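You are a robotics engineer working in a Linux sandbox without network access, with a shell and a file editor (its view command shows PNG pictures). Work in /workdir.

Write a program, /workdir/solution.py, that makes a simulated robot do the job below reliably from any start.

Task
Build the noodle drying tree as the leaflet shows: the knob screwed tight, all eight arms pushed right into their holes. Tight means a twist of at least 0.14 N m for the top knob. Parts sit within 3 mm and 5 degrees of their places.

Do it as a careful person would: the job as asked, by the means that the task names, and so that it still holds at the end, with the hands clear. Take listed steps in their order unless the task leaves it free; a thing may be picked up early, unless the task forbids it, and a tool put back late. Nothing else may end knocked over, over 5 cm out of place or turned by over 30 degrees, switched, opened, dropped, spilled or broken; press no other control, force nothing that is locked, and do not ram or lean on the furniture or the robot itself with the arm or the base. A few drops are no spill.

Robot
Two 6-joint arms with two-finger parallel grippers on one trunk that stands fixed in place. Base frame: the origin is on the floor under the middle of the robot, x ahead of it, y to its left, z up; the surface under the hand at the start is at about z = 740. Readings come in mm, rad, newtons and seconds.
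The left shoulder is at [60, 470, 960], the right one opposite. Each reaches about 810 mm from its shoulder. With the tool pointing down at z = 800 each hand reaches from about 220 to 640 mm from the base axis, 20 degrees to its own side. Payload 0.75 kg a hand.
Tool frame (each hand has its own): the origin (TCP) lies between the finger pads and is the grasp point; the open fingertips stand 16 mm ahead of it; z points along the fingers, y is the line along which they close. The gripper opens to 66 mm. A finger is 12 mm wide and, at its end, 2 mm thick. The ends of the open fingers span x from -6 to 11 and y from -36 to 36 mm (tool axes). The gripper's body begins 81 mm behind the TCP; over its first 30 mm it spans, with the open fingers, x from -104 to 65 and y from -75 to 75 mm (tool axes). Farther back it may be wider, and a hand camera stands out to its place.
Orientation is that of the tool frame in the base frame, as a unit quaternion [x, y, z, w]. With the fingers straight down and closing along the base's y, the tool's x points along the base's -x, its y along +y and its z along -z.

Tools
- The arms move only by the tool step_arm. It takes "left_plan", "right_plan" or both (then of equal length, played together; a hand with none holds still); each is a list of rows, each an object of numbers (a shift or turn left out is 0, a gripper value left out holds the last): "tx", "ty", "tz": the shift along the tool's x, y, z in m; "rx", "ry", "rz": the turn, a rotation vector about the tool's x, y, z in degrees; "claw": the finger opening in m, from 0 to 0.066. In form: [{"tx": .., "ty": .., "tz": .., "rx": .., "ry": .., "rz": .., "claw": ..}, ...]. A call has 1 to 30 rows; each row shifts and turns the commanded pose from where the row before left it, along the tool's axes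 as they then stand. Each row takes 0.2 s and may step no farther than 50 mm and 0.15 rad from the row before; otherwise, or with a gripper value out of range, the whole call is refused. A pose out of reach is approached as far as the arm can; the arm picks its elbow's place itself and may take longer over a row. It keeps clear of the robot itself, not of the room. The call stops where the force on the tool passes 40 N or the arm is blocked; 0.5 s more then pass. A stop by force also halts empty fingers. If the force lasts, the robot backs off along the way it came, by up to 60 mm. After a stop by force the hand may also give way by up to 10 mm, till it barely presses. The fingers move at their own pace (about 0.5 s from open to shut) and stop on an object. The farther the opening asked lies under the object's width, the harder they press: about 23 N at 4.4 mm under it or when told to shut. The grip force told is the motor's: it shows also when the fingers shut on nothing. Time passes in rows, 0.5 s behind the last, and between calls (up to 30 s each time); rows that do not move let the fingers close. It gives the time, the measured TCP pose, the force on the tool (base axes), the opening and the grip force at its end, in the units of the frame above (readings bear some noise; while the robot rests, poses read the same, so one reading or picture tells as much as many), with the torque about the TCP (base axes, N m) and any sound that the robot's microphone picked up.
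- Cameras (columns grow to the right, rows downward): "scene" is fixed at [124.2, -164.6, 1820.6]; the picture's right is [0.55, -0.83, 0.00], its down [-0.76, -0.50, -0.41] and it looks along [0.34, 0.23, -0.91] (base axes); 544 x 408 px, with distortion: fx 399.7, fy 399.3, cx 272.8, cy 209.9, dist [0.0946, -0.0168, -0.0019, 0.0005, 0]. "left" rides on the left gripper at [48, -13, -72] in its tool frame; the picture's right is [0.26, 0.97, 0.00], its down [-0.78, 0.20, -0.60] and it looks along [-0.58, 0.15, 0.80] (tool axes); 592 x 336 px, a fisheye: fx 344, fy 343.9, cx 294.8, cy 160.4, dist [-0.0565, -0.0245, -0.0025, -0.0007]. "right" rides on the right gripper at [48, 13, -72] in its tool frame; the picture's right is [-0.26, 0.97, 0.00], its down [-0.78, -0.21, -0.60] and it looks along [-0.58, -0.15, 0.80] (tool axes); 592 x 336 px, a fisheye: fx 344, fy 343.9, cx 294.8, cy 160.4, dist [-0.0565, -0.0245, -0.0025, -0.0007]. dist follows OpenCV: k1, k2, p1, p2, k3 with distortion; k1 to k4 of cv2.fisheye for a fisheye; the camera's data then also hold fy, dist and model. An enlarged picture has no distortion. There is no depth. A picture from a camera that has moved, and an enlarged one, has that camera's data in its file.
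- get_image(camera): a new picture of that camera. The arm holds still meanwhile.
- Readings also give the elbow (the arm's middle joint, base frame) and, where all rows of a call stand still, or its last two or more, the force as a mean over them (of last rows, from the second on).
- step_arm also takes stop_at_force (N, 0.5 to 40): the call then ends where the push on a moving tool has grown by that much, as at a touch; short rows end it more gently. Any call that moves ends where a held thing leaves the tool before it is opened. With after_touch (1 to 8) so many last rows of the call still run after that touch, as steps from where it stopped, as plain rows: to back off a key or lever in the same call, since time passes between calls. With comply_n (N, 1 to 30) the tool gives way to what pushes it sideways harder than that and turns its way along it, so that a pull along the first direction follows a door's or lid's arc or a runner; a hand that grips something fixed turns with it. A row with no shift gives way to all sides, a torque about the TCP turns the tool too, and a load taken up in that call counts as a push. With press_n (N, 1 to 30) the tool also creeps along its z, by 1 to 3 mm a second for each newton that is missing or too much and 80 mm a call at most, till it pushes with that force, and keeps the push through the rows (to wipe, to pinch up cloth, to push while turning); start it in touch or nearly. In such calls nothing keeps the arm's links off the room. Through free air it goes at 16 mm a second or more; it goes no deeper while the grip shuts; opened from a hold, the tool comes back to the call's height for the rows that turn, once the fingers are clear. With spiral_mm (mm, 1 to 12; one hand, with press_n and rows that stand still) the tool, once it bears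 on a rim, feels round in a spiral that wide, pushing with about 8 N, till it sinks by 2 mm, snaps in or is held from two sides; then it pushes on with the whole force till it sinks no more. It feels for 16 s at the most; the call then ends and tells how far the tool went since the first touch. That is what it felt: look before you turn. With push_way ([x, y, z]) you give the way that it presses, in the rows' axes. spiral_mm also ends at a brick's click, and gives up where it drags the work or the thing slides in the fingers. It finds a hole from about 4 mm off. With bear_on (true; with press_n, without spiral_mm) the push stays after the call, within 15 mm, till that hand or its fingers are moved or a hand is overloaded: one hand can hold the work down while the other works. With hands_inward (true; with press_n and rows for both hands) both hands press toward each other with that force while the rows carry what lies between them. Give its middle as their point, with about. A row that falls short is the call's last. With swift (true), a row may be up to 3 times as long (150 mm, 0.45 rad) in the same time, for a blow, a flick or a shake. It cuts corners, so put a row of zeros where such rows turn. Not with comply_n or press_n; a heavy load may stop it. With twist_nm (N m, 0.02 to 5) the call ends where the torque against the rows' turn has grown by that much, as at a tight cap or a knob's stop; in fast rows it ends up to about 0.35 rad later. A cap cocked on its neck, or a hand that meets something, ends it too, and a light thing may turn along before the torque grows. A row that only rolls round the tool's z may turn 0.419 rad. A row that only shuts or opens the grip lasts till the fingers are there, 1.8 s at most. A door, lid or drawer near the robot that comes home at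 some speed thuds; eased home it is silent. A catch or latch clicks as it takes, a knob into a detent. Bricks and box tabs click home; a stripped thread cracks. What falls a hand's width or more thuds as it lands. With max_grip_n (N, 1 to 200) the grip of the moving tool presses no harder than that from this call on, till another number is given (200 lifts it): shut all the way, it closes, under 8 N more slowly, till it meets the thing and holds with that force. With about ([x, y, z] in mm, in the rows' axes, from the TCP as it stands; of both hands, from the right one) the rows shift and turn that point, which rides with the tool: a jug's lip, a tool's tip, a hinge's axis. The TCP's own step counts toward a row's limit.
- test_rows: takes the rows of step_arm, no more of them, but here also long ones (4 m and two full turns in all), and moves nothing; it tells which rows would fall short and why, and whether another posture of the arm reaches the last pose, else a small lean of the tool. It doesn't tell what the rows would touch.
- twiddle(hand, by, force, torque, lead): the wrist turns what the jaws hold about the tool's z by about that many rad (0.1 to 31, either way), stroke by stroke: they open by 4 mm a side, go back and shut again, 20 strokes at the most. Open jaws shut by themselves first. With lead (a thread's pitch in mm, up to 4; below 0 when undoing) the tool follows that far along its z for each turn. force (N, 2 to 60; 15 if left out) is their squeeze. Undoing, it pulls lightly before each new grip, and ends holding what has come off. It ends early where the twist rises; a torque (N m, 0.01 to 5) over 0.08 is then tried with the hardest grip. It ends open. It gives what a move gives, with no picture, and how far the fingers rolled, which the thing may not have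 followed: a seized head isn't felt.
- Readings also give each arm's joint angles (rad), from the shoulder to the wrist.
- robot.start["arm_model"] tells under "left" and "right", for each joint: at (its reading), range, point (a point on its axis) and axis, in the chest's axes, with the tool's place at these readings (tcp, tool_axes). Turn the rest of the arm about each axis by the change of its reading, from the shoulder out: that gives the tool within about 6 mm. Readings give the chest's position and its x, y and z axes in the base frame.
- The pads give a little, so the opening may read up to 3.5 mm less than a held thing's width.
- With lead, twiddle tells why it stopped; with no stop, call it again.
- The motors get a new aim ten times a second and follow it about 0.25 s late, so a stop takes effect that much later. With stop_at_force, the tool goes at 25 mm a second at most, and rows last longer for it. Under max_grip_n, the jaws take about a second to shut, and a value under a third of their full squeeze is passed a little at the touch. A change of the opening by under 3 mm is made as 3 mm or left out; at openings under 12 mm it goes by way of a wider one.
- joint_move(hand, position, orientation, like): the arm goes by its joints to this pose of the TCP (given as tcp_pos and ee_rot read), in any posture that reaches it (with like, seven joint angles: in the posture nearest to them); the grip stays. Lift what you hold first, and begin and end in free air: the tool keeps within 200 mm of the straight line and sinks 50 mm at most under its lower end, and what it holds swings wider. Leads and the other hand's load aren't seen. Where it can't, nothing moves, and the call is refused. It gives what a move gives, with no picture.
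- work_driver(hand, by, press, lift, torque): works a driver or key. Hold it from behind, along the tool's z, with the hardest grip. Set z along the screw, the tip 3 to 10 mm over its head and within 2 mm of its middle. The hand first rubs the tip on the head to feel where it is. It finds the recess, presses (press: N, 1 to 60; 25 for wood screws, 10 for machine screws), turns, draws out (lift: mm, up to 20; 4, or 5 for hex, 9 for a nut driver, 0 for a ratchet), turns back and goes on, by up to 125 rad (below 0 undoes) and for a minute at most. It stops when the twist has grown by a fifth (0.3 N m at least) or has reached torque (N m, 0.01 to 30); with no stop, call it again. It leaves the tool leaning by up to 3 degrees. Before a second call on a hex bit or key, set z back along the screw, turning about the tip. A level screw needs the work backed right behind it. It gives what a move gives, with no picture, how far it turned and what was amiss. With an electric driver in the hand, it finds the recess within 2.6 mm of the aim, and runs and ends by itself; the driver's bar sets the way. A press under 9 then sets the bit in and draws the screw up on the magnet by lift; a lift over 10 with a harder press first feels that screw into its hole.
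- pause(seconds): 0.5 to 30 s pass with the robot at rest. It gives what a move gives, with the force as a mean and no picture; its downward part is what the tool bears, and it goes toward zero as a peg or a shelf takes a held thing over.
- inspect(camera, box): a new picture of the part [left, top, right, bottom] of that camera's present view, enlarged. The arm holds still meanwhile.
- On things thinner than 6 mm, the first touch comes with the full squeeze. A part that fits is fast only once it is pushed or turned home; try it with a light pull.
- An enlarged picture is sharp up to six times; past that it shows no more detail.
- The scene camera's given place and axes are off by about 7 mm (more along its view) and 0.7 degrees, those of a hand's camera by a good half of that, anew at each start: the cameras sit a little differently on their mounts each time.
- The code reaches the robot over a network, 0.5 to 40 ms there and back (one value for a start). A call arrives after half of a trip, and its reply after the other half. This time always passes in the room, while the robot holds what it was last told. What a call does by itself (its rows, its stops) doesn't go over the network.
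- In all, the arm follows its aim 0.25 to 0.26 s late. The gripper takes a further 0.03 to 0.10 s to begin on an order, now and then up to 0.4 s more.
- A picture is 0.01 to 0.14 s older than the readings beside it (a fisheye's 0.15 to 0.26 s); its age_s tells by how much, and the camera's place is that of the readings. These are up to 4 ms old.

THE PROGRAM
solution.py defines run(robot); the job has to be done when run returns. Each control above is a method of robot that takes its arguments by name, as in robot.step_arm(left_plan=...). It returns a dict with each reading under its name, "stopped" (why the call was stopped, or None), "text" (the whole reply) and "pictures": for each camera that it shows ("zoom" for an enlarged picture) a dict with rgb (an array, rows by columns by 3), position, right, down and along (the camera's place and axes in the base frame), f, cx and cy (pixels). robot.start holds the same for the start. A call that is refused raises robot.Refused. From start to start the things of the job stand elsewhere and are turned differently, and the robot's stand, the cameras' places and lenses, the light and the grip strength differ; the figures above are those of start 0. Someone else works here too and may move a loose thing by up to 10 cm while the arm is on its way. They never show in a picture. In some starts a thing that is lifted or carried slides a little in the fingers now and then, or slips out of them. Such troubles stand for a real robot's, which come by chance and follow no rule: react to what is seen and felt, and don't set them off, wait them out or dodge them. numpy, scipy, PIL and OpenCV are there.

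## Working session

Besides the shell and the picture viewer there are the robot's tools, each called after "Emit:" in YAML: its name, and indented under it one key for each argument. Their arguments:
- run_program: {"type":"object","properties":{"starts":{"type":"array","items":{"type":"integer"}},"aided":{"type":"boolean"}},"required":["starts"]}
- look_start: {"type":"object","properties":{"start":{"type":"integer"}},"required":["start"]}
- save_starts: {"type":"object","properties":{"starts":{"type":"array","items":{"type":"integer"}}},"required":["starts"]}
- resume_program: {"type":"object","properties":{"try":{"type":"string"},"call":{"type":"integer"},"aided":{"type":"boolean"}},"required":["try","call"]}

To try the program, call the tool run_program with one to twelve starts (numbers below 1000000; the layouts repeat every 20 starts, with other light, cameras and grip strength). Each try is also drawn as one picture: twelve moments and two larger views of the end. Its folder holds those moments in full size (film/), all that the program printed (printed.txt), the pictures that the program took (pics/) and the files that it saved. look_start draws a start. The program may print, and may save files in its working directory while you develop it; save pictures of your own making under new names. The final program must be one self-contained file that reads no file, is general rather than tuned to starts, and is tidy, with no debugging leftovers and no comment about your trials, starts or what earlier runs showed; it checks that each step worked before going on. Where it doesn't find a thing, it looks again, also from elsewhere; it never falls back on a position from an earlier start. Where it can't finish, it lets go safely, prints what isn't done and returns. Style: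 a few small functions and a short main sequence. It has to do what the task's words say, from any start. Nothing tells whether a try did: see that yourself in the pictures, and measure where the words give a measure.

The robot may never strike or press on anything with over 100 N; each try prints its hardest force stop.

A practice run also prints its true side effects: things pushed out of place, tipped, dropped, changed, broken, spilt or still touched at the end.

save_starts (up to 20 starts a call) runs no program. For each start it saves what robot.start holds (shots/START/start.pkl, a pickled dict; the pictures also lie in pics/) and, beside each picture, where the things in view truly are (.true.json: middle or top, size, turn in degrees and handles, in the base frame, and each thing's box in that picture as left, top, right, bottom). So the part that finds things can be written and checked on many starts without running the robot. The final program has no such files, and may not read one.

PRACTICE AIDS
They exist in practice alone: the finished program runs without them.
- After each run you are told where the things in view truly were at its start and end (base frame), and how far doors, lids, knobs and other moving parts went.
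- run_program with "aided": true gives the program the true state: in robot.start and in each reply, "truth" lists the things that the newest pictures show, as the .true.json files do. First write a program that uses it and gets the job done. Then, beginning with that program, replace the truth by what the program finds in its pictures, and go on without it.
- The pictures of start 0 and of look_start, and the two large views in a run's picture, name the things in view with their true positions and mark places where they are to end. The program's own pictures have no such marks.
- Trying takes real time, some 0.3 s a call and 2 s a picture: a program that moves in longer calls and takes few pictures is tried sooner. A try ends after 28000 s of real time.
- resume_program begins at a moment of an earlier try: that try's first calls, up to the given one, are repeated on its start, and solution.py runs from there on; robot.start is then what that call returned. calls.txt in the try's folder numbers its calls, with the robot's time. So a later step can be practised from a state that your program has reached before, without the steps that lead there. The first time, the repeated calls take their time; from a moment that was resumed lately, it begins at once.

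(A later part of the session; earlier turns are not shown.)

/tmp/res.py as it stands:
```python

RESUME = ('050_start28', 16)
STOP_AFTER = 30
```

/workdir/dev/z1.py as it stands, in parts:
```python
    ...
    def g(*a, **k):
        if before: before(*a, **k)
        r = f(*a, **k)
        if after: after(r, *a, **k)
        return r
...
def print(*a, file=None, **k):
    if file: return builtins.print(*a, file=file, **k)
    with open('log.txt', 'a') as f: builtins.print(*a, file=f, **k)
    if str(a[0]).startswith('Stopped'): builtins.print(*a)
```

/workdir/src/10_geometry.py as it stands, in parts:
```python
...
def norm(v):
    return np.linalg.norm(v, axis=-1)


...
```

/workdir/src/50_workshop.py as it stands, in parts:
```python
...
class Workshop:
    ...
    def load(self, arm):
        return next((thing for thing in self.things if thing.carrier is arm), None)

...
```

View /tmp/a.png

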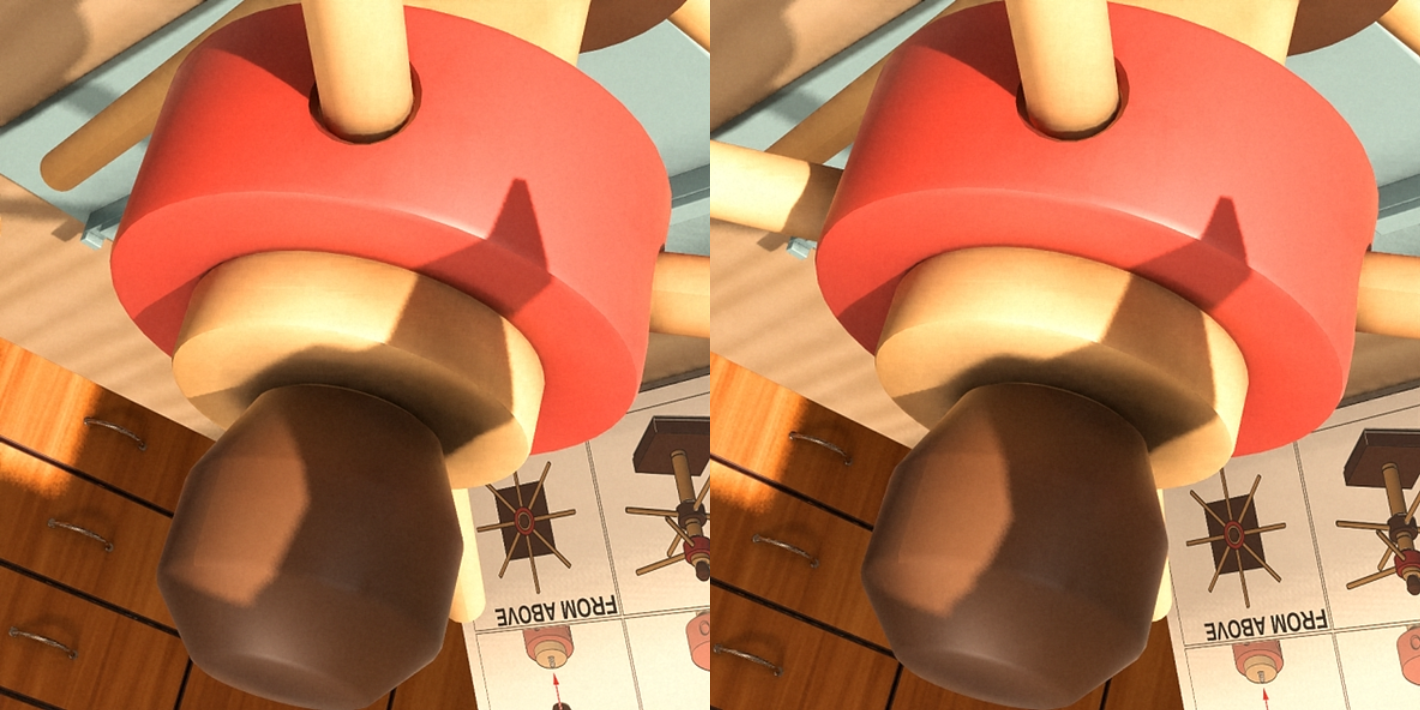

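```bash
cd /workdir && cat > /tmp/f2.py <<'EOF'
import pickle, numpy as np, cv2, sys
np.set_printoptions(precision=2,suppress=True,linewidth=200,floatmode='fixed')
run='063_start28'
fr=pickle.load(open(f'/workdir/runs/{run}/film_open.pkl','rb'))
G=[cv2.GaussianBlur(f[1]['rgb'].astype(np.float32),(0,0),1) for f in fr]
# vertical/horizontal edge probes (x,y in the 1.2x picture, right half), direction
P={'hubtopL':(150,672-672+0,0)}
probes={'hubbotR':(600,80,'v'),'hubtopR':(585,400,'v'),'hubtopL':(130,305,'v'),'hubbotL':(190,45,'v'),'hubsideR':(664,250,'h'),'hubsideL':(120,190,'h'),
'washtopR':(490,478,'v'),'washL':(170,340,'h'),'washbot':(300,252,'v'),'knobtop':(240,695,'v'),'knobL':(153,560,'h'),'dowR':(700,262,'v'),'dowL':(20,147,'v'),'leaf':(600,628,'v')}
def prof(g,x,y,d):
    x,y=int(x/1.2),int(y/1.2)
    return g[max(y-22,0):y+22,x-5:x+6].mean(1) if d=='v' else g[y-5:y+6,max(x-22,0):x+22].mean(0)
def edge(p):
    s=np.linalg.norm(p[2:]-p[:-2],axis=1); k=s.argmax(); k=min(max(k,2),len(s)-3); w=s[k-2:k+3]**2
    return k+(w@np.arange(-2,3))/w.sum()
E=np.array([[edge(prof(g,*p)) for p in probes.values()] for g in G])/7.5
print(' '.join(f'{k:>8s}' for k in probes))
for e,f in zip(E-np.median(E,0),fr):
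    zs=[t['centre'][2] for t in f[2] if t['name']=='dowel arm' and t['centre'][2]>920] if f[2] else ''
    print(' '.join(f'{v:8.2f}' for v in e), zs)
EOF
python3 /tmp/f2.py; tail -52 runs/063_start28/calls.txt | awk '{printf "%s ", $2}'
```

```text
 hubbotR  hubtopR  hubtopL  hubbotL hubsideR hubsideL washtopR    washL  washbot  knobtop    knobL     dowR     dowL     leaf
    0.01    -0.82     0.23    -1.99     0.25     0.21     0.11    -0.11     0.15     0.06     0.09     0.05     0.10     0.10 [945.0, 948.0, 945.0, 947.0]
    0.01     1.63     0.15     0.25     0.17     0.12    -0.92     0.11     0.25     0.11     0.14     0.05     0.10     0.10 [946.0, 944.0, 945.0, 946.0]
    0.01     2.02     0.27     0.25     0.17     0.12    -0.92     0.12     0.25     0.07     0.14     0.05     0.11     0.10 [946.0, 944.0, 945.0, 945.0]
    0.01     1.40     0.26    -1.99     0.18     0.09     0.04     0.01     0.22     0.06     0.21     0.06     0.10     0.10 [946.0, 945.0, 947.0, 947.0]
    0.01    -2.57     0.26     0.14     0.18     0.10     0.11     0.01     0.23     0.03     0.28     0.05     0.10     0.10 [945.0, 944.0, 947.0, 946.0]
    0.01     1.85     0.13     0.23     0.15     0.07     0.10     0.12     0.35     0.11     0.20     0.14     0.10     0.10 [946.0, 946.0, 944.0, 946.0]
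    0.01     2.01     0.14     0.25     0.15     0.07    -0.91     0.12     0.34     0.10     0.21     0.14     0.02     0.10 [946.0, 945.0, 945.0, 946.0]
    0.01     0.05     0.25     0.25     0.17     0.04    -0.95     0.01     0.21     0.02     0.12     0.03     0.10     0.10 [946.0, 945.0, 946.0, 946.0]
    0.01     2.71     0.24    -2.00     0.18     0.08     0.04     0.12     0.34     0.04     0.23     0.04     0.02     0.09 [946.0, 944.0, 944.0, 945.0]
    0.00     1.62     0.26    -2.00     0.14     0.09    -0.96     0.11     0.36     0.04     0.10     0.15     0.01     0.09 [946.0, 944.0, 944.0, 945.0]
    0.00    -2.02     0.25    -2.00     0.14     0.09     0.04     0.11     0.36     0.03     0.09     0.15     0.01     0.09 [946.0, 946.0, 946.0, 947.0]
    0.02    -1.21     0.24    -2.00     0.16     0.10     0.04     0.13     0.23     0.06     0.28     0.14     0.01     0.09 [945.0, 945.0, 944.0, 946.0]
    0.00    -2.56    -0.13     0.13     0.17     0.08     0.02     0.01     0.09     0.03     0.06     0.00     0.01     0.09 [946.0, 944.0, 944.0, 945.0]
    0.01    -0.38    -0.10     0.01     0.09    -0.01     0.03    -0.14    -0.05     0.03    -0.00     0.28     0.01     0.09 [946.0, 944.0, 945.0, 946.0]
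    0.01    -2.52     0.12     0.12     0.09    -0.01     0.03    -0.13    -0.06     0.02    -0.01     0.27     0.01     0.09 [946.0, 947.0, 947.0, 947.0]
   -0.00    -0.81     0.11     0.01     0.09     0.20     0.03    -0.01     0.07     0.03     0.02     0.14     0.00     0.08 [946.0, 947.0, 946.0, 945.0]
    0.04    -2.62     0.26    -2.00     0.12     0.26     0.01    -0.01     0.36     0.13     0.37     0.19     0.01     0.08 [946.0, 944.0, 944.0, 945.0]
    0.00    -2.47    -0.13     0.12    -0.00    -0.01     0.02    -0.12     0.00     0.02     0.00     0.00     0.00     0.08 [946.0, 948.0, 945.0, 946.0]
    0.00     0.91    -0.13     0.12     0.00    -0.01     0.01    -0.00     0.01     0.03     0.01     0.01     0.00     0.08 [946.0, 947.0, 946.0, 947.0]
    0.00    -0.82     0.25    -2.00     0.11     0.07    -1.24    -0.12     0.01     0.01     0.12    -0.09     0.00     0.00 [946.0, 946.0, 945.0, 945.0]
   -0.00    -0.87    -0.12     0.01     0.00     0.01     0.10    -0.13     0.00     0.00     0.08    -0.00     0.00     0.00 [946.0, 948.0, 945.0, 945.0]
   -0.00     0.25     0.12     0.01    -0.00     0.00     0.01    -0.00    -0.00     0.00     0.09    -0.00    -0.00     0.00 [946.0, 947.0, 944.0, 945.0]
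    0.00    -0.99     0.12    -0.10    -0.01    -0.00    -1.24    -0.11     0.00     0.02     0.09    -0.00    -0.00     0.00 [946.0, 943.0, 946.0, 947.0]
   -0.00     1.56     0.12     0.01     0.02     0.00     0.02     0.00     0.01     0.01     0.10    -0.09     0.00     0.00 [945.0, 943.0, 945.0, 946.0]
   -0.00     0.07    -0.12    -0.10     0.01    -0.00     0.10    -0.01    -0.01    -0.01     0.07     0.00     0.01     0.00 [946.0, 944.0, 944.0, 944.0]
   -0.00    -1.02    -0.12     0.01    -0.08    -0.03     0.10     3.34    -0.01    -0.06    -0.01     0.15    -0.00    -0.00 [946.0, 947.0, 945.0, 948.0]
   -0.00     1.34     0.12    -2.00    -0.07    -0.03    -1.23    -0.13    -0.02    -0.02    -0.01     0.15    -0.00    -0.00 [945.0, 949.0, 944.0, 948.0]
   -0.00    -0.79     0.01    -2.01     0.03     0.12    -1.29    -0.12     0.01    -0.03    -0.01    -0.11    -0.00    -0.00 [946.0, 946.0, 944.0, 945.0]
   -0.00    -0.68     0.12    -2.10    -0.09    -0.00    -1.23    -0.00    -0.00    -0.03    -0.07    -0.00    -0.00    -0.01 [947.0, 943.0, 946.0, 945.0]
   -0.01     1.31     0.01    -0.00    -0.08    -0.04    -1.20    -0.01    -0.01    -0.03    -0.01    -0.11     0.00    -0.00 [946.0, 943.0, 944.0, 945.0]
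   -0.00     1.26     0.12     0.00    -0.08    -0.03     0.02    -0.12    -0.01    -0.08    -0.01    -0.11    -0.00    -0.00 [945.0, 944.0, 943.0, 945.0]
   -0.00     1.56     0.26     0.01    -0.09     0.20    -1.12    -0.15     0.53    -0.01    -0.04     0.02    -0.00    -0.00 [945.0, 944.0, 944.0, 945.0]
    0.00     1.55    -0.01    -2.01     0.11     0.08     0.00    -0.11    -0.02    -0.00     0.15    -0.10     0.00    -0.00 [946.0, 945.0, 944.0, 947.0]
   -0.01     1.35    -0.14    -0.13    -0.24    -0.10    -0.01     2.69    -0.28    -0.08    -0.31    -0.24    -0.01    -0.01 [945.0, 947.0, 944.0, 945.0]
   -0.00     1.44    -0.03    -0.25    -0.24    -0.11     0.01     2.70    -0.28    -0.08    -0.31    -0.24    -0.01    -0.01 [945.0, 945.0, 944.0, 944.0]
   -0.00    -0.83    -0.01     0.00     0.05     0.03     0.01    -0.00    -0.19    -0.10     0.11    -0.26    -0.01    -0.00 [945.0, 944.0, 944.0, 944.0]
   -0.01    -0.59    -0.14    -0.23    -0.16    -0.05     0.01    -0.02    -0.18    -0.10    -0.29    -0.01    -0.01    -0.01 [945.0, 944.0, 944.0, 944.0]
   -0.00    -0.60    -0.12     0.02    -0.16     0.01    -1.33    -0.02     0.26    -0.00    -0.13     0.17    -0.00    -0.01 [945.0, 944.0, 944.0, 944.0]
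   -0.00     1.63    -0.12     0.02    -0.16     0.02    -0.00    -0.12     0.26     0.00    -0.13     0.17    -0.01    -0.01 [945.0, 944.0, 944.0, 944.0]
   -0.01    -0.52    -0.25     0.00    -0.08    -0.08    -0.00     2.69    -0.30    -0.10    -0.26    -0.37    -0.01    -0.01 [945.0, 944.0, 944.0, 944.0]
   -0.01     0.49    -0.15    -0.12    -0.13    -0.08     0.00     2.82    -0.32    -0.15    -0.14    -0.27    -0.01    -0.01 [945.0, 944.0, 944.0, 944.0]
   -0.01     2.70    -0.02     0.00    -0.13    -0.08    -0.00    -0.11    -0.26    -0.11    -0.13    -0.27    -0.00    -0.01 [945.0, 944.0, 944.0, 944.0]
   -0.00    -0.05    -0.02     0.00    -0.14    -0.08    -0.01    -0.12    -0.27    -0.13    -0.14    -0.26    -0.02    -0.01 [945.0, 944.0, 944.0, 944.0]
   -0.01     2.69    -0.15     0.00    -0.15    -0.08    -1.48     2.83    -0.27    -0.14    -0.15    -0.27    -0.01    -0.01 [945.0, 944.0, 944.0, 944.0]
    3.32    -0.83    -0.14    -0.24    -0.15    -0.09    -0.02     0.02    -0.29    -0.16    -0.13    -0.35    -0.03    -0.02 [945.0, 944.0, 944.0, 944.0]
   -0.01     1.45    -0.14    -0.12    -0.14    -0.09    -0.09     0.01    -0.29    -0.21    -0.13    -0.36    -0.03    -0.02 [945.0, 944.0, 944.0, 944.0]
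    3.56    -0.55    -0.25    -0.23    -0.14    -0.09    -0.02     0.00    -0.30    -0.17    -0.14    -0.35    -0.02    -0.03 [945.0, 944.0, 944.0, 944.0]
    3.32    -0.51    -0.15    -2.01    -0.14    -0.09    -1.57     0.02    -0.30    -0.22    -0.13    -0.35    -0.03    -0.03 [945.0, 944.0, 944.0, 944.0]
   -0.01    -0.70    -0.26    -0.13    -0.14    -0.08    -0.10     0.01    -0.30    -0.22    -0.14    -0.36    -0.03    -0.03 [945.0, 944.0, 944.0, 944.0]
    3.32     1.32    -0.15    -0.13    -0.15    -0.08    -0.02     0.01    -0.30    -0.21    -0.14    -0.36    -0.03    -0.03 [945.0, 944.0, 944.0, 944.0]
2491.9 2491.9 2492.0 2492.0 2492.0 2492.0 2492.1 2492.1 2492.1 2492.1 2492.2 2492.2 2492.2 2492.2 2492.3 2492.3 2492.3 2492.3 2492.4 2492.4 2492.4 2492.4 2492.5 2492.5 2492.5 2492.5 2492.6 2492.6 2492.6 2492.6 2492.7 2492.7 2492.7 2492.7 2492.8 2492.8 2492.8 2492.8 2492.9 2492.9 2492.9 2492.9 2493.0 2493.0 2493.0 2493.0 2493.1 2493.1 2493.1 2493.1 2493.2 2493.2 
```

```bash
cd /workdir; wc -l src/*; ls dev; cat dev/build.sh; cat dev/res.sh; mkdir -p bak/src9 && cp src/* bak/src9/; cat src/70_build*
```

```text
  246 src/10_geometry.py
  111 src/20_parts.py
  189 src/30_vision.py
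  210 src/40_arm.py
  234 src/50_workshop.py
  209 src/55_search.py
   78 src/57_survey.py
  293 src/60_handle.py
  433 src/70_build.py
 2003 total
a0.py
build.sh
cal1.py
cal2.py
creep.py
d1.py
design.py
dry.py
e1.py
e2.py
e3.py
e4.py
guard.py
hooks.py
lg.sh
lib.py
lib0.py
mem.sh
mont.py
r1.py
res.sh
sub.py
t1.py
t2.py
t3.py
t4.py
t5.py
t6.py
t7.py
v0.py
x1.py
x10.py
x11.py
x12.py
x13.py
x14.py
x2.py
x20.py
x21.py
x22.py
x3.py
x4.py
x5.py
x6.py
x7.py
x7lib.py
x8.py
x9.py
xlib.py
y1.py
z1.py
z2.py
#!/bin/bash
# no argument: the final program; else with hooks and an experiment file
cd /workdir
if [ -z "$1" ]; then cat src/*.py > solution.py; else cat src/*.py dev/hooks.py "$@" dev/guard.py > solution.py; fi
python3 -m py_compile solution.py && rm -rf __pycache__ && wc -l solution.py
#!/bin/bash
# dev/res.sh RUN CHECKPOINT [STOP_AFTER]: builds the dev program resuming there and prints the call number
cd /workdir
if [ -z "$1" ]; then echo "" > /tmp/res.py; else
case $2 in c*) C="'$2'";; *) C=$2;; esac
printf "\nRESUME = ('$1', $C)\nSTOP_AFTER = ${3:-99}\n" > /tmp/res.py
grep -h "CHECKPOINT $2 " runs/$1/log.txt; fi
dev/build.sh dev/z1.py /tmp/res.py


# ---------------------------------------------------------------- seating a part

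# For each part of the stack: the heights on the post of its middle and of where it enters, and its pitch.
STACK = {'long sleeve': (-40.5, 98.5, 15), 'dark hub': (21.5, 98.5, 90), 'short sleeve': (53.5, 98.5, 15),
         'red hub': (85.5, 98.5, 90), 'washer': (103.0, 114.5, 15), 'knob': (121.5, 114.5, 15)}
STUD_TOP, HOLE_DEPTH, THREAD_PITCH, STROKE, TIGHT, KNOB_GRIP = 114.5, 18.0, 1.0, 2.6, 0.25, 8.0
# How far each part can shift and turn on what carries it, from the base outward.
PLAY = {'post': spread(0, [0, 0, 2]), 'long sleeve': spread([0.7, 0.7, 0], 0), 'dark hub': spread(0, [0, 0, 1]),
        'short sleeve': spread([0.7, 0.7, 0], 0), 'red hub': spread(0, [0, 0, 1]), 'washer': spread([0.3, 0.3, 0], 0),
        'knob': spread(0, 0)}
# How far out of its seat a part may measure, and how a dowel droops in its hole.
SLACK, DROOP = 2.0, 3 * DEG


def post_seat(shop):
    return Seat('post', shop['base'], pose([0, 0, half_length('post') - 8]), 24, 32, 90)


def stack_seat(shop, kind):
    middle, entry, pitch = STACK[kind]
    foot = middle - half_length(kind)
    return Seat(kind, shop['post'], pose([0, 0, middle]), entry - foot, STUD_TOP + 6 - foot, pitch)


def dowel_seats(shop, hub):
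    """A hub's four seats, the far ones first."""
    holes = [hole_pose(FIRST_HOLE[hub] + k * np.pi / 2) for k in range(4)]
    seats = [Seat('dowel', shop[hub], backed(hole, HOLE_DEPTH - half_length('dowel')), HOLE_DEPTH, HOLE_DEPTH + 18, 15) for hole in holes]
    return sorted(seats, key=lambda seat: -seat.T[0, 3])


def stand_upright(shop):
    """Take the post to be upright again. It is loose in the base, and tips under the lightest push."""
    post = shop['post']
    post.place = post_seat(shop).place @ pose(R=yawed(bearing(post.place[:3, 0])))


def measure(shop, views, part, play, sway, shaky=(), tilt=0.0):
    """Fit a part and the tree to the views. The spreads of the part, the base and the post's tilt widen if nothing fits."""
    base, stood = shop['base'], {thing: thing.place for thing in shop.things}
    riders = {thing: PLAY[kind] + spread(0, [tilt, tilt, 0]) * (kind == 'post') for kind in PLAY for thing in shop.all(kind) if thing.rides_on(base)}
    for scale in (1, 3):
        found = shop.refine(views, {base: sway * scale, **riders, part: play * scale}, shaky, 6 * scale)
        if found.pop(part) > 0.3 and max(found.values()) > 0.3:
            return
        for thing, place in stood.items():
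            thing.place = place
    raise Unseen(f'the {part.kind} or the tree is not seen where it should be')


def outlook(part, seat):
    """The point to watch while a part goes into its seat, and the points to have in view."""
    height = seat.entry + 10 if part.kind == 'dowel' else seat.height(part)
    end = seat.above(height - half_length(part.kind))[:3, 3]
    return end, np.vstack([around(end, 70 if part.kind == 'dowel' else 50), part.corners[norm(part.corners - end) < 160]])


def sight(shop, arm, part, seat):
    """Measure a held part against the tree, with the other hand's camera from two sides. Returns its last view."""
    observer, (end, points), views, level = shop.partner(arm), outlook(part, seat), [], part.kind == 'dowel'
    arm.relax()
    for azimuth, dip, distance in ((-25, 15, 240), (25, 55, 240)) if level else ((45, 20, 200), (-25, 20, 200)):
        shop.watch(observer, [end], azimuth, dip, distance, [part, *shop.all('post'), shop['base']], views)
        views.append(shop.look(observer, points))
    play = spread(3, 0 if part.kind == 'knob' else 3)
    measure(shop, views + [shop.look(arm)], part, play, spread([3, 3, 2], [0, 0, 1]), views, 0.5 * level)
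    return views[-1]


def wiggle(arm, part, seat, height):
    """Push on toward that height in small circles."""
    T = seat.tool(part, height)
    path = [arm.solve(pose(seat.T[:3, :3] @ yawed(a) @ [1.5, 0, 0]) @ T, arm.q) for a in np.arange(13)]
    arm.follow([q for q in path if q is not None] + [arm.solve(T, arm.q)])


def enter(arm, part, seat):
    """Start a held part into its seat. The knob catches on the stud by a light push."""
    if part.entered and seat.height(part) < seat.entry + 1:
        return
    seat.close_in(part, seat.hover, 2)
    arm.glide(seat.tool(part, seat.entry + 6), 3)
    seat.close_in(part, seat.entry + 3.5, 8)
    seat.close_in(part, seat.entry - 3.5, 1)
    if part.kind not in ('knob', 'dowel'):
        arm.glide(seat.tool(part, seat.entry - 9), 1.5)
        if seat.height(part) > seat.entry - 5:
            wiggle(arm, part, seat, seat.entry - 10)
            if seat.height(part) > seat.entry - 5:
                back_out(arm, part, seat)
    part.entered = True


def back_out(arm, part, seat):
    arm.glide(seat.tool(part, seat.hover), 4)
    part.entered = False
    raise Trouble(f'the {part.kind} did not go in')


def height_seen(shop, dowel, seat, view):
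    """A held dowel's height over its seat, by another look from where the view was taken."""
    again = shop.look(view.arm, outlook(dowel, seat)[1])
    again.T = view.T @ inv(view.told) @ again.told
    measure(shop, [again], dowel, spread(0.5, 1), spread([0.7, 0.7, 0], 0), tilt=2.0)
    return seat.height(dowel)


def work_in(shop, arm, dowel, seat, view):
    """Push a dowel halfway into its hole, following the hole as the post tips, and ease the post back."""
    height = seat.height(dowel)
    for k in range(6):
        if height < 10 or (k > 2 and height > seat.entry - 4):
            break
        arm.glide(seat.tool(dowel, height - 5.5), 1.5)
        height = height_seen(shop, dowel, seat, view)
    stand_upright(shop)
    if height > 12:
        back_out(arm, dowel, seat)
    if seat.height(dowel) < height - 1:
        arm.glide(seat.tool(dowel, height + 0.5), 1.5)


def pressing_pose(shop, arm, shifts):
    """The easiest free pose for shut fingertips on the knob, while the other hand makes these shifts, and a posture over it."""
    room, options = Room(shop, arm), []
    for shift in shifts:
        room.make_way(shift)
    for lean, aside in itertools.product(range(25, 76, 10), range(-90, 91, 15)):
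        T = on_knob(shop, arm, lean, aside)
        high = arm.solve(lifted(T, 25))
        if high is not None and arm.straight(high, lifted(T, -30), 14):
            options.append((strain(high) + abs(lean - 35) / 60 + abs(aside) / 90, T, high))
    for _, T, high in sorted(options, key=lambda option: option[0]):
        if room.clearance(high, 0) > 8 and room.clearance(arm.solve(lifted(T, 6), high), 0) > 2 and room.route(high, 0, 12):
            return T, high
    raise Trouble(f'the {arm.side} hand cannot reach the knob')


@contextmanager
def steadying(shop, arm, shifts):
    """Keep a finger pressed on the knob. The post is loose in the base: left free, it rocks the arms out of their holes."""
    T, high = pressing_pose(shop, arm, shifts)
    arm.set_gap(0)
    shop.travel(arm, high)
    try:
        arm.settle(lifted(T, 20), 2)
        arm.glide(lifted(T, 6), 3)
        arm.settle(lifted(T, 2), 2)
        arm.play([{}] * 8, press_n=5, push_way=(-arm.T[2, :3]).tolist(), bear_on=True)
        if abs(gap_to(T, arm.T)[2]) > 6:
            raise Trouble('the finger does not rest on the knob')
        yield
    finally:
        arm.swing(arm.q)
        arm.glide(lifted(arm.T, 25), 3)


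def push_in(arm, dowel, seat):
    """Push a held dowel to the bottom of its hole, ease off and let go."""
    arm.glide(seat.tool(dowel, -4), 1.5)
    dowel.ride_on(seat.anchor)
    dowel.T = seat.above(0)
    let_go(arm, dowel)


def push_home(shop, dowel, seat):
    """Take a dowel that stands out of its hole, and push it in."""
    arm, grip, opening = choose_hand(shop, dowel, ways_to_go_on(shop, dowel, seat))
    dowel.ride_on(shop['base'])
    view = come_up(shop, arm, dowel, grip, opening)
    if shop.refine([view], {shop['base']: spread([3, 3, 2], 0), dowel: spread(0.5, 1)}, reach=8)[dowel] < 0.3:
        raise Trouble('the dowel is no longer where it was')
    with steadying(shop, shop.partner(arm), [run_up(dowel) * arm.T[:3, 2], -(seat.height(dowel) + 4) * dowel.axis]):
        close_on(arm, dowel, grip)
        seat.take_spin_of(dowel)
        push_in(arm, dowel, seat)


def lower(arm, part, seat):
    for height in [*np.arange(seat.height(part) - 30, 8, -30), -2.5]:
        arm.glide(seat.tool(part, height), 5)


def regrip(shop, arm, knob):
    """Roll back with open fingers and take the knob again where it is seen: the post is loose, and leans."""
    knob.ride_on(None)
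    arm.set_gap(WIDTHS['knob'] + 16)
    arm.roll(STROKE)
    if not confirm(shop, [shop.look(arm)], knob, 0.25, 8):
        raise Trouble('the knob is not seen between the fingers')
    arm.settle(pose(knob.at + KNOB_GRIP * UP, arm.T[:3, :3]))
    arm.relax()
    arm.set_gap(0)
    knob.ride_on(arm)
    if not holds(arm, knob):
        raise Trouble('the knob is no longer between the fingers')


def tighten(arm, knob):
    """Turn on in small steps. Returns whether the twist got high enough."""
    for _ in range(12):
        if arm.roll(arm.command[5] - 0.04) or not holds(arm, knob):
            break
        if abs(arm.call('pause', seconds=0.5)[f'{arm.side}_moment'][2]) > TIGHT:
            return True
    return False


def screw_down(shop, arm, knob):
    """Turn the knob stroke by stroke till it resists, then tighten it."""
    for _ in range(14):
        arm.relax()
        start = arm.q[5]
        resists = arm.roll(-STROKE, 0.25, twist_nm=0.08)
        knob.T = lifted(knob.T, -THREAD_PITCH * (start - arm.q[5]) / (2 * np.pi))
        if resists and holds(arm, knob) and tighten(arm, knob):
            arm.roll(arm.command[5] + 0.05, 0.03)
            return
        regrip(shop, arm, knob)
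    knob.entered = False
    raise Trouble('the knob does not get tight')


def seat_part(shop, arm, part, seat):
    """Put a held part in its seat and let go, or else pass it on. A knob held aslant is only started on the stud."""
    if not seat.engages(part) and not carry(shop, arm, part, seat):
        return hand_over(shop, arm, part, seat) if part.kind == 'dowel' else put_down(shop, arm, part, stopovers(shop, arm, seat))
    seat.take_spin_of(part)
    view = sight(shop, arm, part, seat)
    enter(arm, part, seat)
    if part.kind == 'dowel':
        work_in(shop, arm, part, seat, view)
        with steadying(shop, view.arm, [-(seat.height(part) + 4) * part.axis, retreat(arm, part)]):
            return push_in(arm, part, seat)
    shop.park(view.arm)
    if part.kind == 'knob' and part.axis @ arm.T[:3, 2] < -0.95:
        screw_down(shop, arm, part)
        seat.fastened = True
    elif part.kind != 'knob':
        lower(arm, part, seat)
    part.ride_on(seat.anchor)
    let_go(arm, part)


def see_on_post(shop, arm, part, seat):
    """Measure a part of the stack. It may have stayed where the hand left it, or slid on."""
    poses = [seat.above(height) for height in np.arange(0, max(seat.height(part), 0) + 5, 5)]
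    points = np.vstack([apply(T, part.shape.corners) for T in poses])
    shop.watch(arm, [points.mean(0)], 0, 20, 200 + 0.6 * np.ptp(points[:, 2]), [part, seat.anchor, *shop.all('post')])
    view = shop.look(arm, np.vstack([points, around(apply(poses[0], -half_length(part.kind) * UP), 60)]))
    likeliest(shop, [view], part, poses, spread(2, [0.5, 0.5, 2]))
    part.T = min(poses, key=lambda T: norm(T[:3, 3] - part.at))
    measure(shop, [view], part, spread([0.4, 0.4, 3], [0, 0, 2]), spread([2, 2, 0], [0, 0, 1]), [view])
    part.T = seat.above(seat.height(part) * (seat.height(part) > SLACK))


def see_in_hub(shop, arm, dowel, seat):
    """Measure a dowel in its hole, where it droops: first its line, then where on that line it ends."""
    stand_upright(shop)
    foot, views = seat.above(0) @ dowel.pivot, []
    dowel.T = nudged(foot, np.r_[0, 0, 0, DROOP * np.cross(UP, foot[:3, 2])]) @ inv(dowel.pivot)
    ends = apply(dowel.T, [[0, 0, -40], [0, 0, 75]])
    for azimuth, dip in (0, 70), (20, 30):
        shop.watch(arm, ends, azimuth, dip, 290, [dowel], views)
        views.append(shop.look(arm, np.vstack([around(ends[1], 25), around(seat.anchor.at, 45)])))
    measure(shop, views, dowel, spread(0.5, [2, 2, 3]), spread([2, 2, 0.5], [0, 0, 1]), views, 0.5)
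    dowel.shape = DOWEL_END
    likeliest(shop, views, dowel, [backed(dowel.T, -height) for height in range(-2, 13, 2)], spread(1, 0), 3)
    dowel.shape = SHAPES['dowel']


def is_seated(shop, part, seat):
    """Look at a part that has been let go in its seat."""
    arm, base = shop.nearest_first(part.at)[0], shop['base']
    part.ride_on(seat.anchor)
    base.T = lifted(base.T, TABLE + half_length('base') - base.at[2])
    shop.park(shop.partner(arm))
    try:
        (see_in_hub if part.kind == 'dowel' else see_on_post)(shop, arm, part, seat)
    except Unseen:
        shop.lose(part)
        raise
    seated = seat.fastened and seat.height(part) < SLACK
    part.ride_on(seat.anchor if seated else None)
    return seated


def give_up_grip(shop, part, seat):
    """Leave a held part in its seat if it has gone in some way, else on the table."""
    arm = part.carrier
    if not part.entered or part.kind == 'dowel' and seat.height(part) > 8:
        if part.entered:
            arm.glide(seat.tool(part, seat.hover), 4)
        return set_aside(shop, part)
    part.ride_on(seat.anchor)
    let_go(arm, part)


def mount(shop, seat):
    """Take the next step toward having a part in the seat. Returns whether it is there."""
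    part = next((t for t in shop.all(seat.kind) if isinstance(t.carrier, Arm) or seat.engages(t)), None)
    if part is None:
        fetch(shop, find(shop, seat.kind), seat)
    elif isinstance(part.carrier, Arm):
        part.attempts += 1
        if part.attempts > 3:
            give_up_grip(shop, part, seat)
        else:
            seat_part(shop, part.carrier, part, seat)
    elif is_seated(shop, part, seat):
        return True
    else:
        (push_home if part.kind == 'dowel' else fetch)(shop, part, seat)
    return False


# ---------------------------------------------------------------- the job

def work_spot(shop):
    """Where the base should stand for a hand to reach down on the knob, and the parts that are in its way there."""
    base, boards = shop['base'], [thing for thing in shop.things if 'board' in thing.kind]
    parts = [thing for thing in shop.things if thing.kind in STACK]
    shifts = np.array([(0, 0, 0)] + [(x, y, 0) for x in range(-280, 100, 10) for y in range(-280, 281, 10)])
    rim = apply(base.T, frame(150, 150, 0).outline(UP, 15)[0])
    left, right = (level_span(base.at + shifts, arm.shoulder) for arm in (shop.left, shop.right))
    reach, near = np.minimum(left, right + 10), base.at[0] + shifts[:, 0]
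    overhang = (shop.table_edge + 8 - rim[:, 0].min() - shifts[:, 0]).clip(0)
    cost = reach.clip(490) + 3 * (reach - 525).clip(0) + 0.3 * np.maximum(left, right) + 2 * (left - 630).clip(0) + 1.5 * overhang
    cost += 3 * (max(335, shop.table_edge + 75) - near).clip(0) + 30 - shop.room_at(rim + shifts[:, None], parts, 99).min(1).clip(0, 30)
    free, best = shop.room_at(rim + shifts[:, None], boards, 45).min(1), (cost[0] - 20, shifts[0], [])
    for k in np.argsort(cost):
        way = rim + np.linspace(0, shifts[k], 15)[:, None]
        if cost[k] < best[0] and free[k] > 8 and shop.room_at(way, boards, 45).min() > min(free[0] - 1, 8):
            blocking = [part for part in parts if part.shape.distance(apply(inv(part.T), way[1:].reshape(-1, 3) * [1, 1, 0] + part.at * UP)) < 6]
            best = min(best, (cost[k] + 50 * len(blocking), shifts[k], blocking), key=lambda option: option[0])
    return best[1:]


def move_tree(shop):
    """Take the next step toward having the base at the work spot. Returns whether it stands there."""
    locate_base(shop)
    shift, blocking = work_spot(shop)
    if part := shop.load(shop.left) or shop.load(shop.right) or (blocking and locate(shop, blocking[0])):
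        set_aside(shop, part, [Thing('base', pose(share * shift) @ shop['base'].T) for share in (0.5, 1)])
    elif shift.any() and not blocking:
        drag(shop, shift)
    return not shift.any()


def drag(shop, shift):
    """Drag the base by the post. The arm gives under the load, so a second pull makes up for what is missing."""
    base, post, level = shop['base'], shop['post'], np.array([1, 1, 0, 0, 0, 0])
    place, seat = post.place, Seat('post', None, pose(shift) @ post.T, 0, 0, 360)
    try:
        arm = pick(shop, post, ((arm, seat, DRAGGING_GRIPS) for arm in shop.nearest_first(seat.T[:3, 3])), lift=0)
    finally:
        post.carrier, post.place = base, place
    start, goal = arm.T, pose(shift) @ arm.T
    try:
        arm.glide(goal, 6)
        arm.glide(nudged(goal, gap_to(arm.T, goal) * level), 3)
    finally:
        base.T = nudged(base.T, gap_to(start, arm.T) * level)
        let_go(arm, post)


def recover(shop, seat=None):
    """After trouble: note what has left a hand, and see whether the base has moved."""
    for arm in shop.left, shop.right:
        part = shop.load(arm)
        if part and not holds(arm, part):
            if seat and seat.engages(part) and seat.height(part) < seat.entry:
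                part.ride_on(seat.anchor)
                part.T = part.T if part.kind in ('knob', 'dowel') else seat.above(0)
            else:
                shop.lose(part)
            let_go(arm, part)
    if shop.all('base') and not any(part.entered for part in shop.things if isinstance(part.carrier, Arm)):
        locate_base(shop)


def persist(shop, step, *seat, tries=16):
    """Repeat a step till it reports that it is done. Returns whether it did so at once."""
    for k in range(tries):
        try:
            if step(shop, *seat):
                return k == 0
        except Trouble as trouble:
            print(f'Trying again: {trouble}.')
            with suppress(Trouble):
                recover(shop, *seat)
    raise Hopeless('it did not work out in many tries')


def build(shop):
    """Build the tree in the leaflet's order, naming each step as it is done."""
    persist(shop, survey, tries=3)
    persist(shop, mount, post_seat(shop))
    yield 'post'
    persist(shop, move_tree)
    for kind in STACK:
        persist(shop, mount, stack_seat(shop, kind))
        yield kind
    seats = [seat for hub in FIRST_HOLE for seat in dowel_seats(shop, hub)]
    for seat in seats:
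        persist(shop, mount, seat)
        yield 'arm'
    for _ in range(4):
        if all([persist(shop, mount, seat) for seat in reversed(seats)]):
            yield 'last check of the arms'
            return
    raise Hopeless('the arms keep creeping out of their holes')


def clear_hands(shop):
    for arm in shop.left, shop.right:
        with suppress(Trouble):
            if part := shop.load(arm):
                set_aside(shop, part)
        with suppress(Trouble):
            shop.park(arm)


def run(robot):
    shop, to_do = Workshop(robot), ['post', *STACK, *['arm'] * 8, 'last check of the arms']
    try:
        for step in build(shop):
            to_do.remove(step)
    except Hopeless as reason:
        print(f'Stopped: {reason}. Not done: {", ".join(to_do)}.')
    clear_hands(shop)
```

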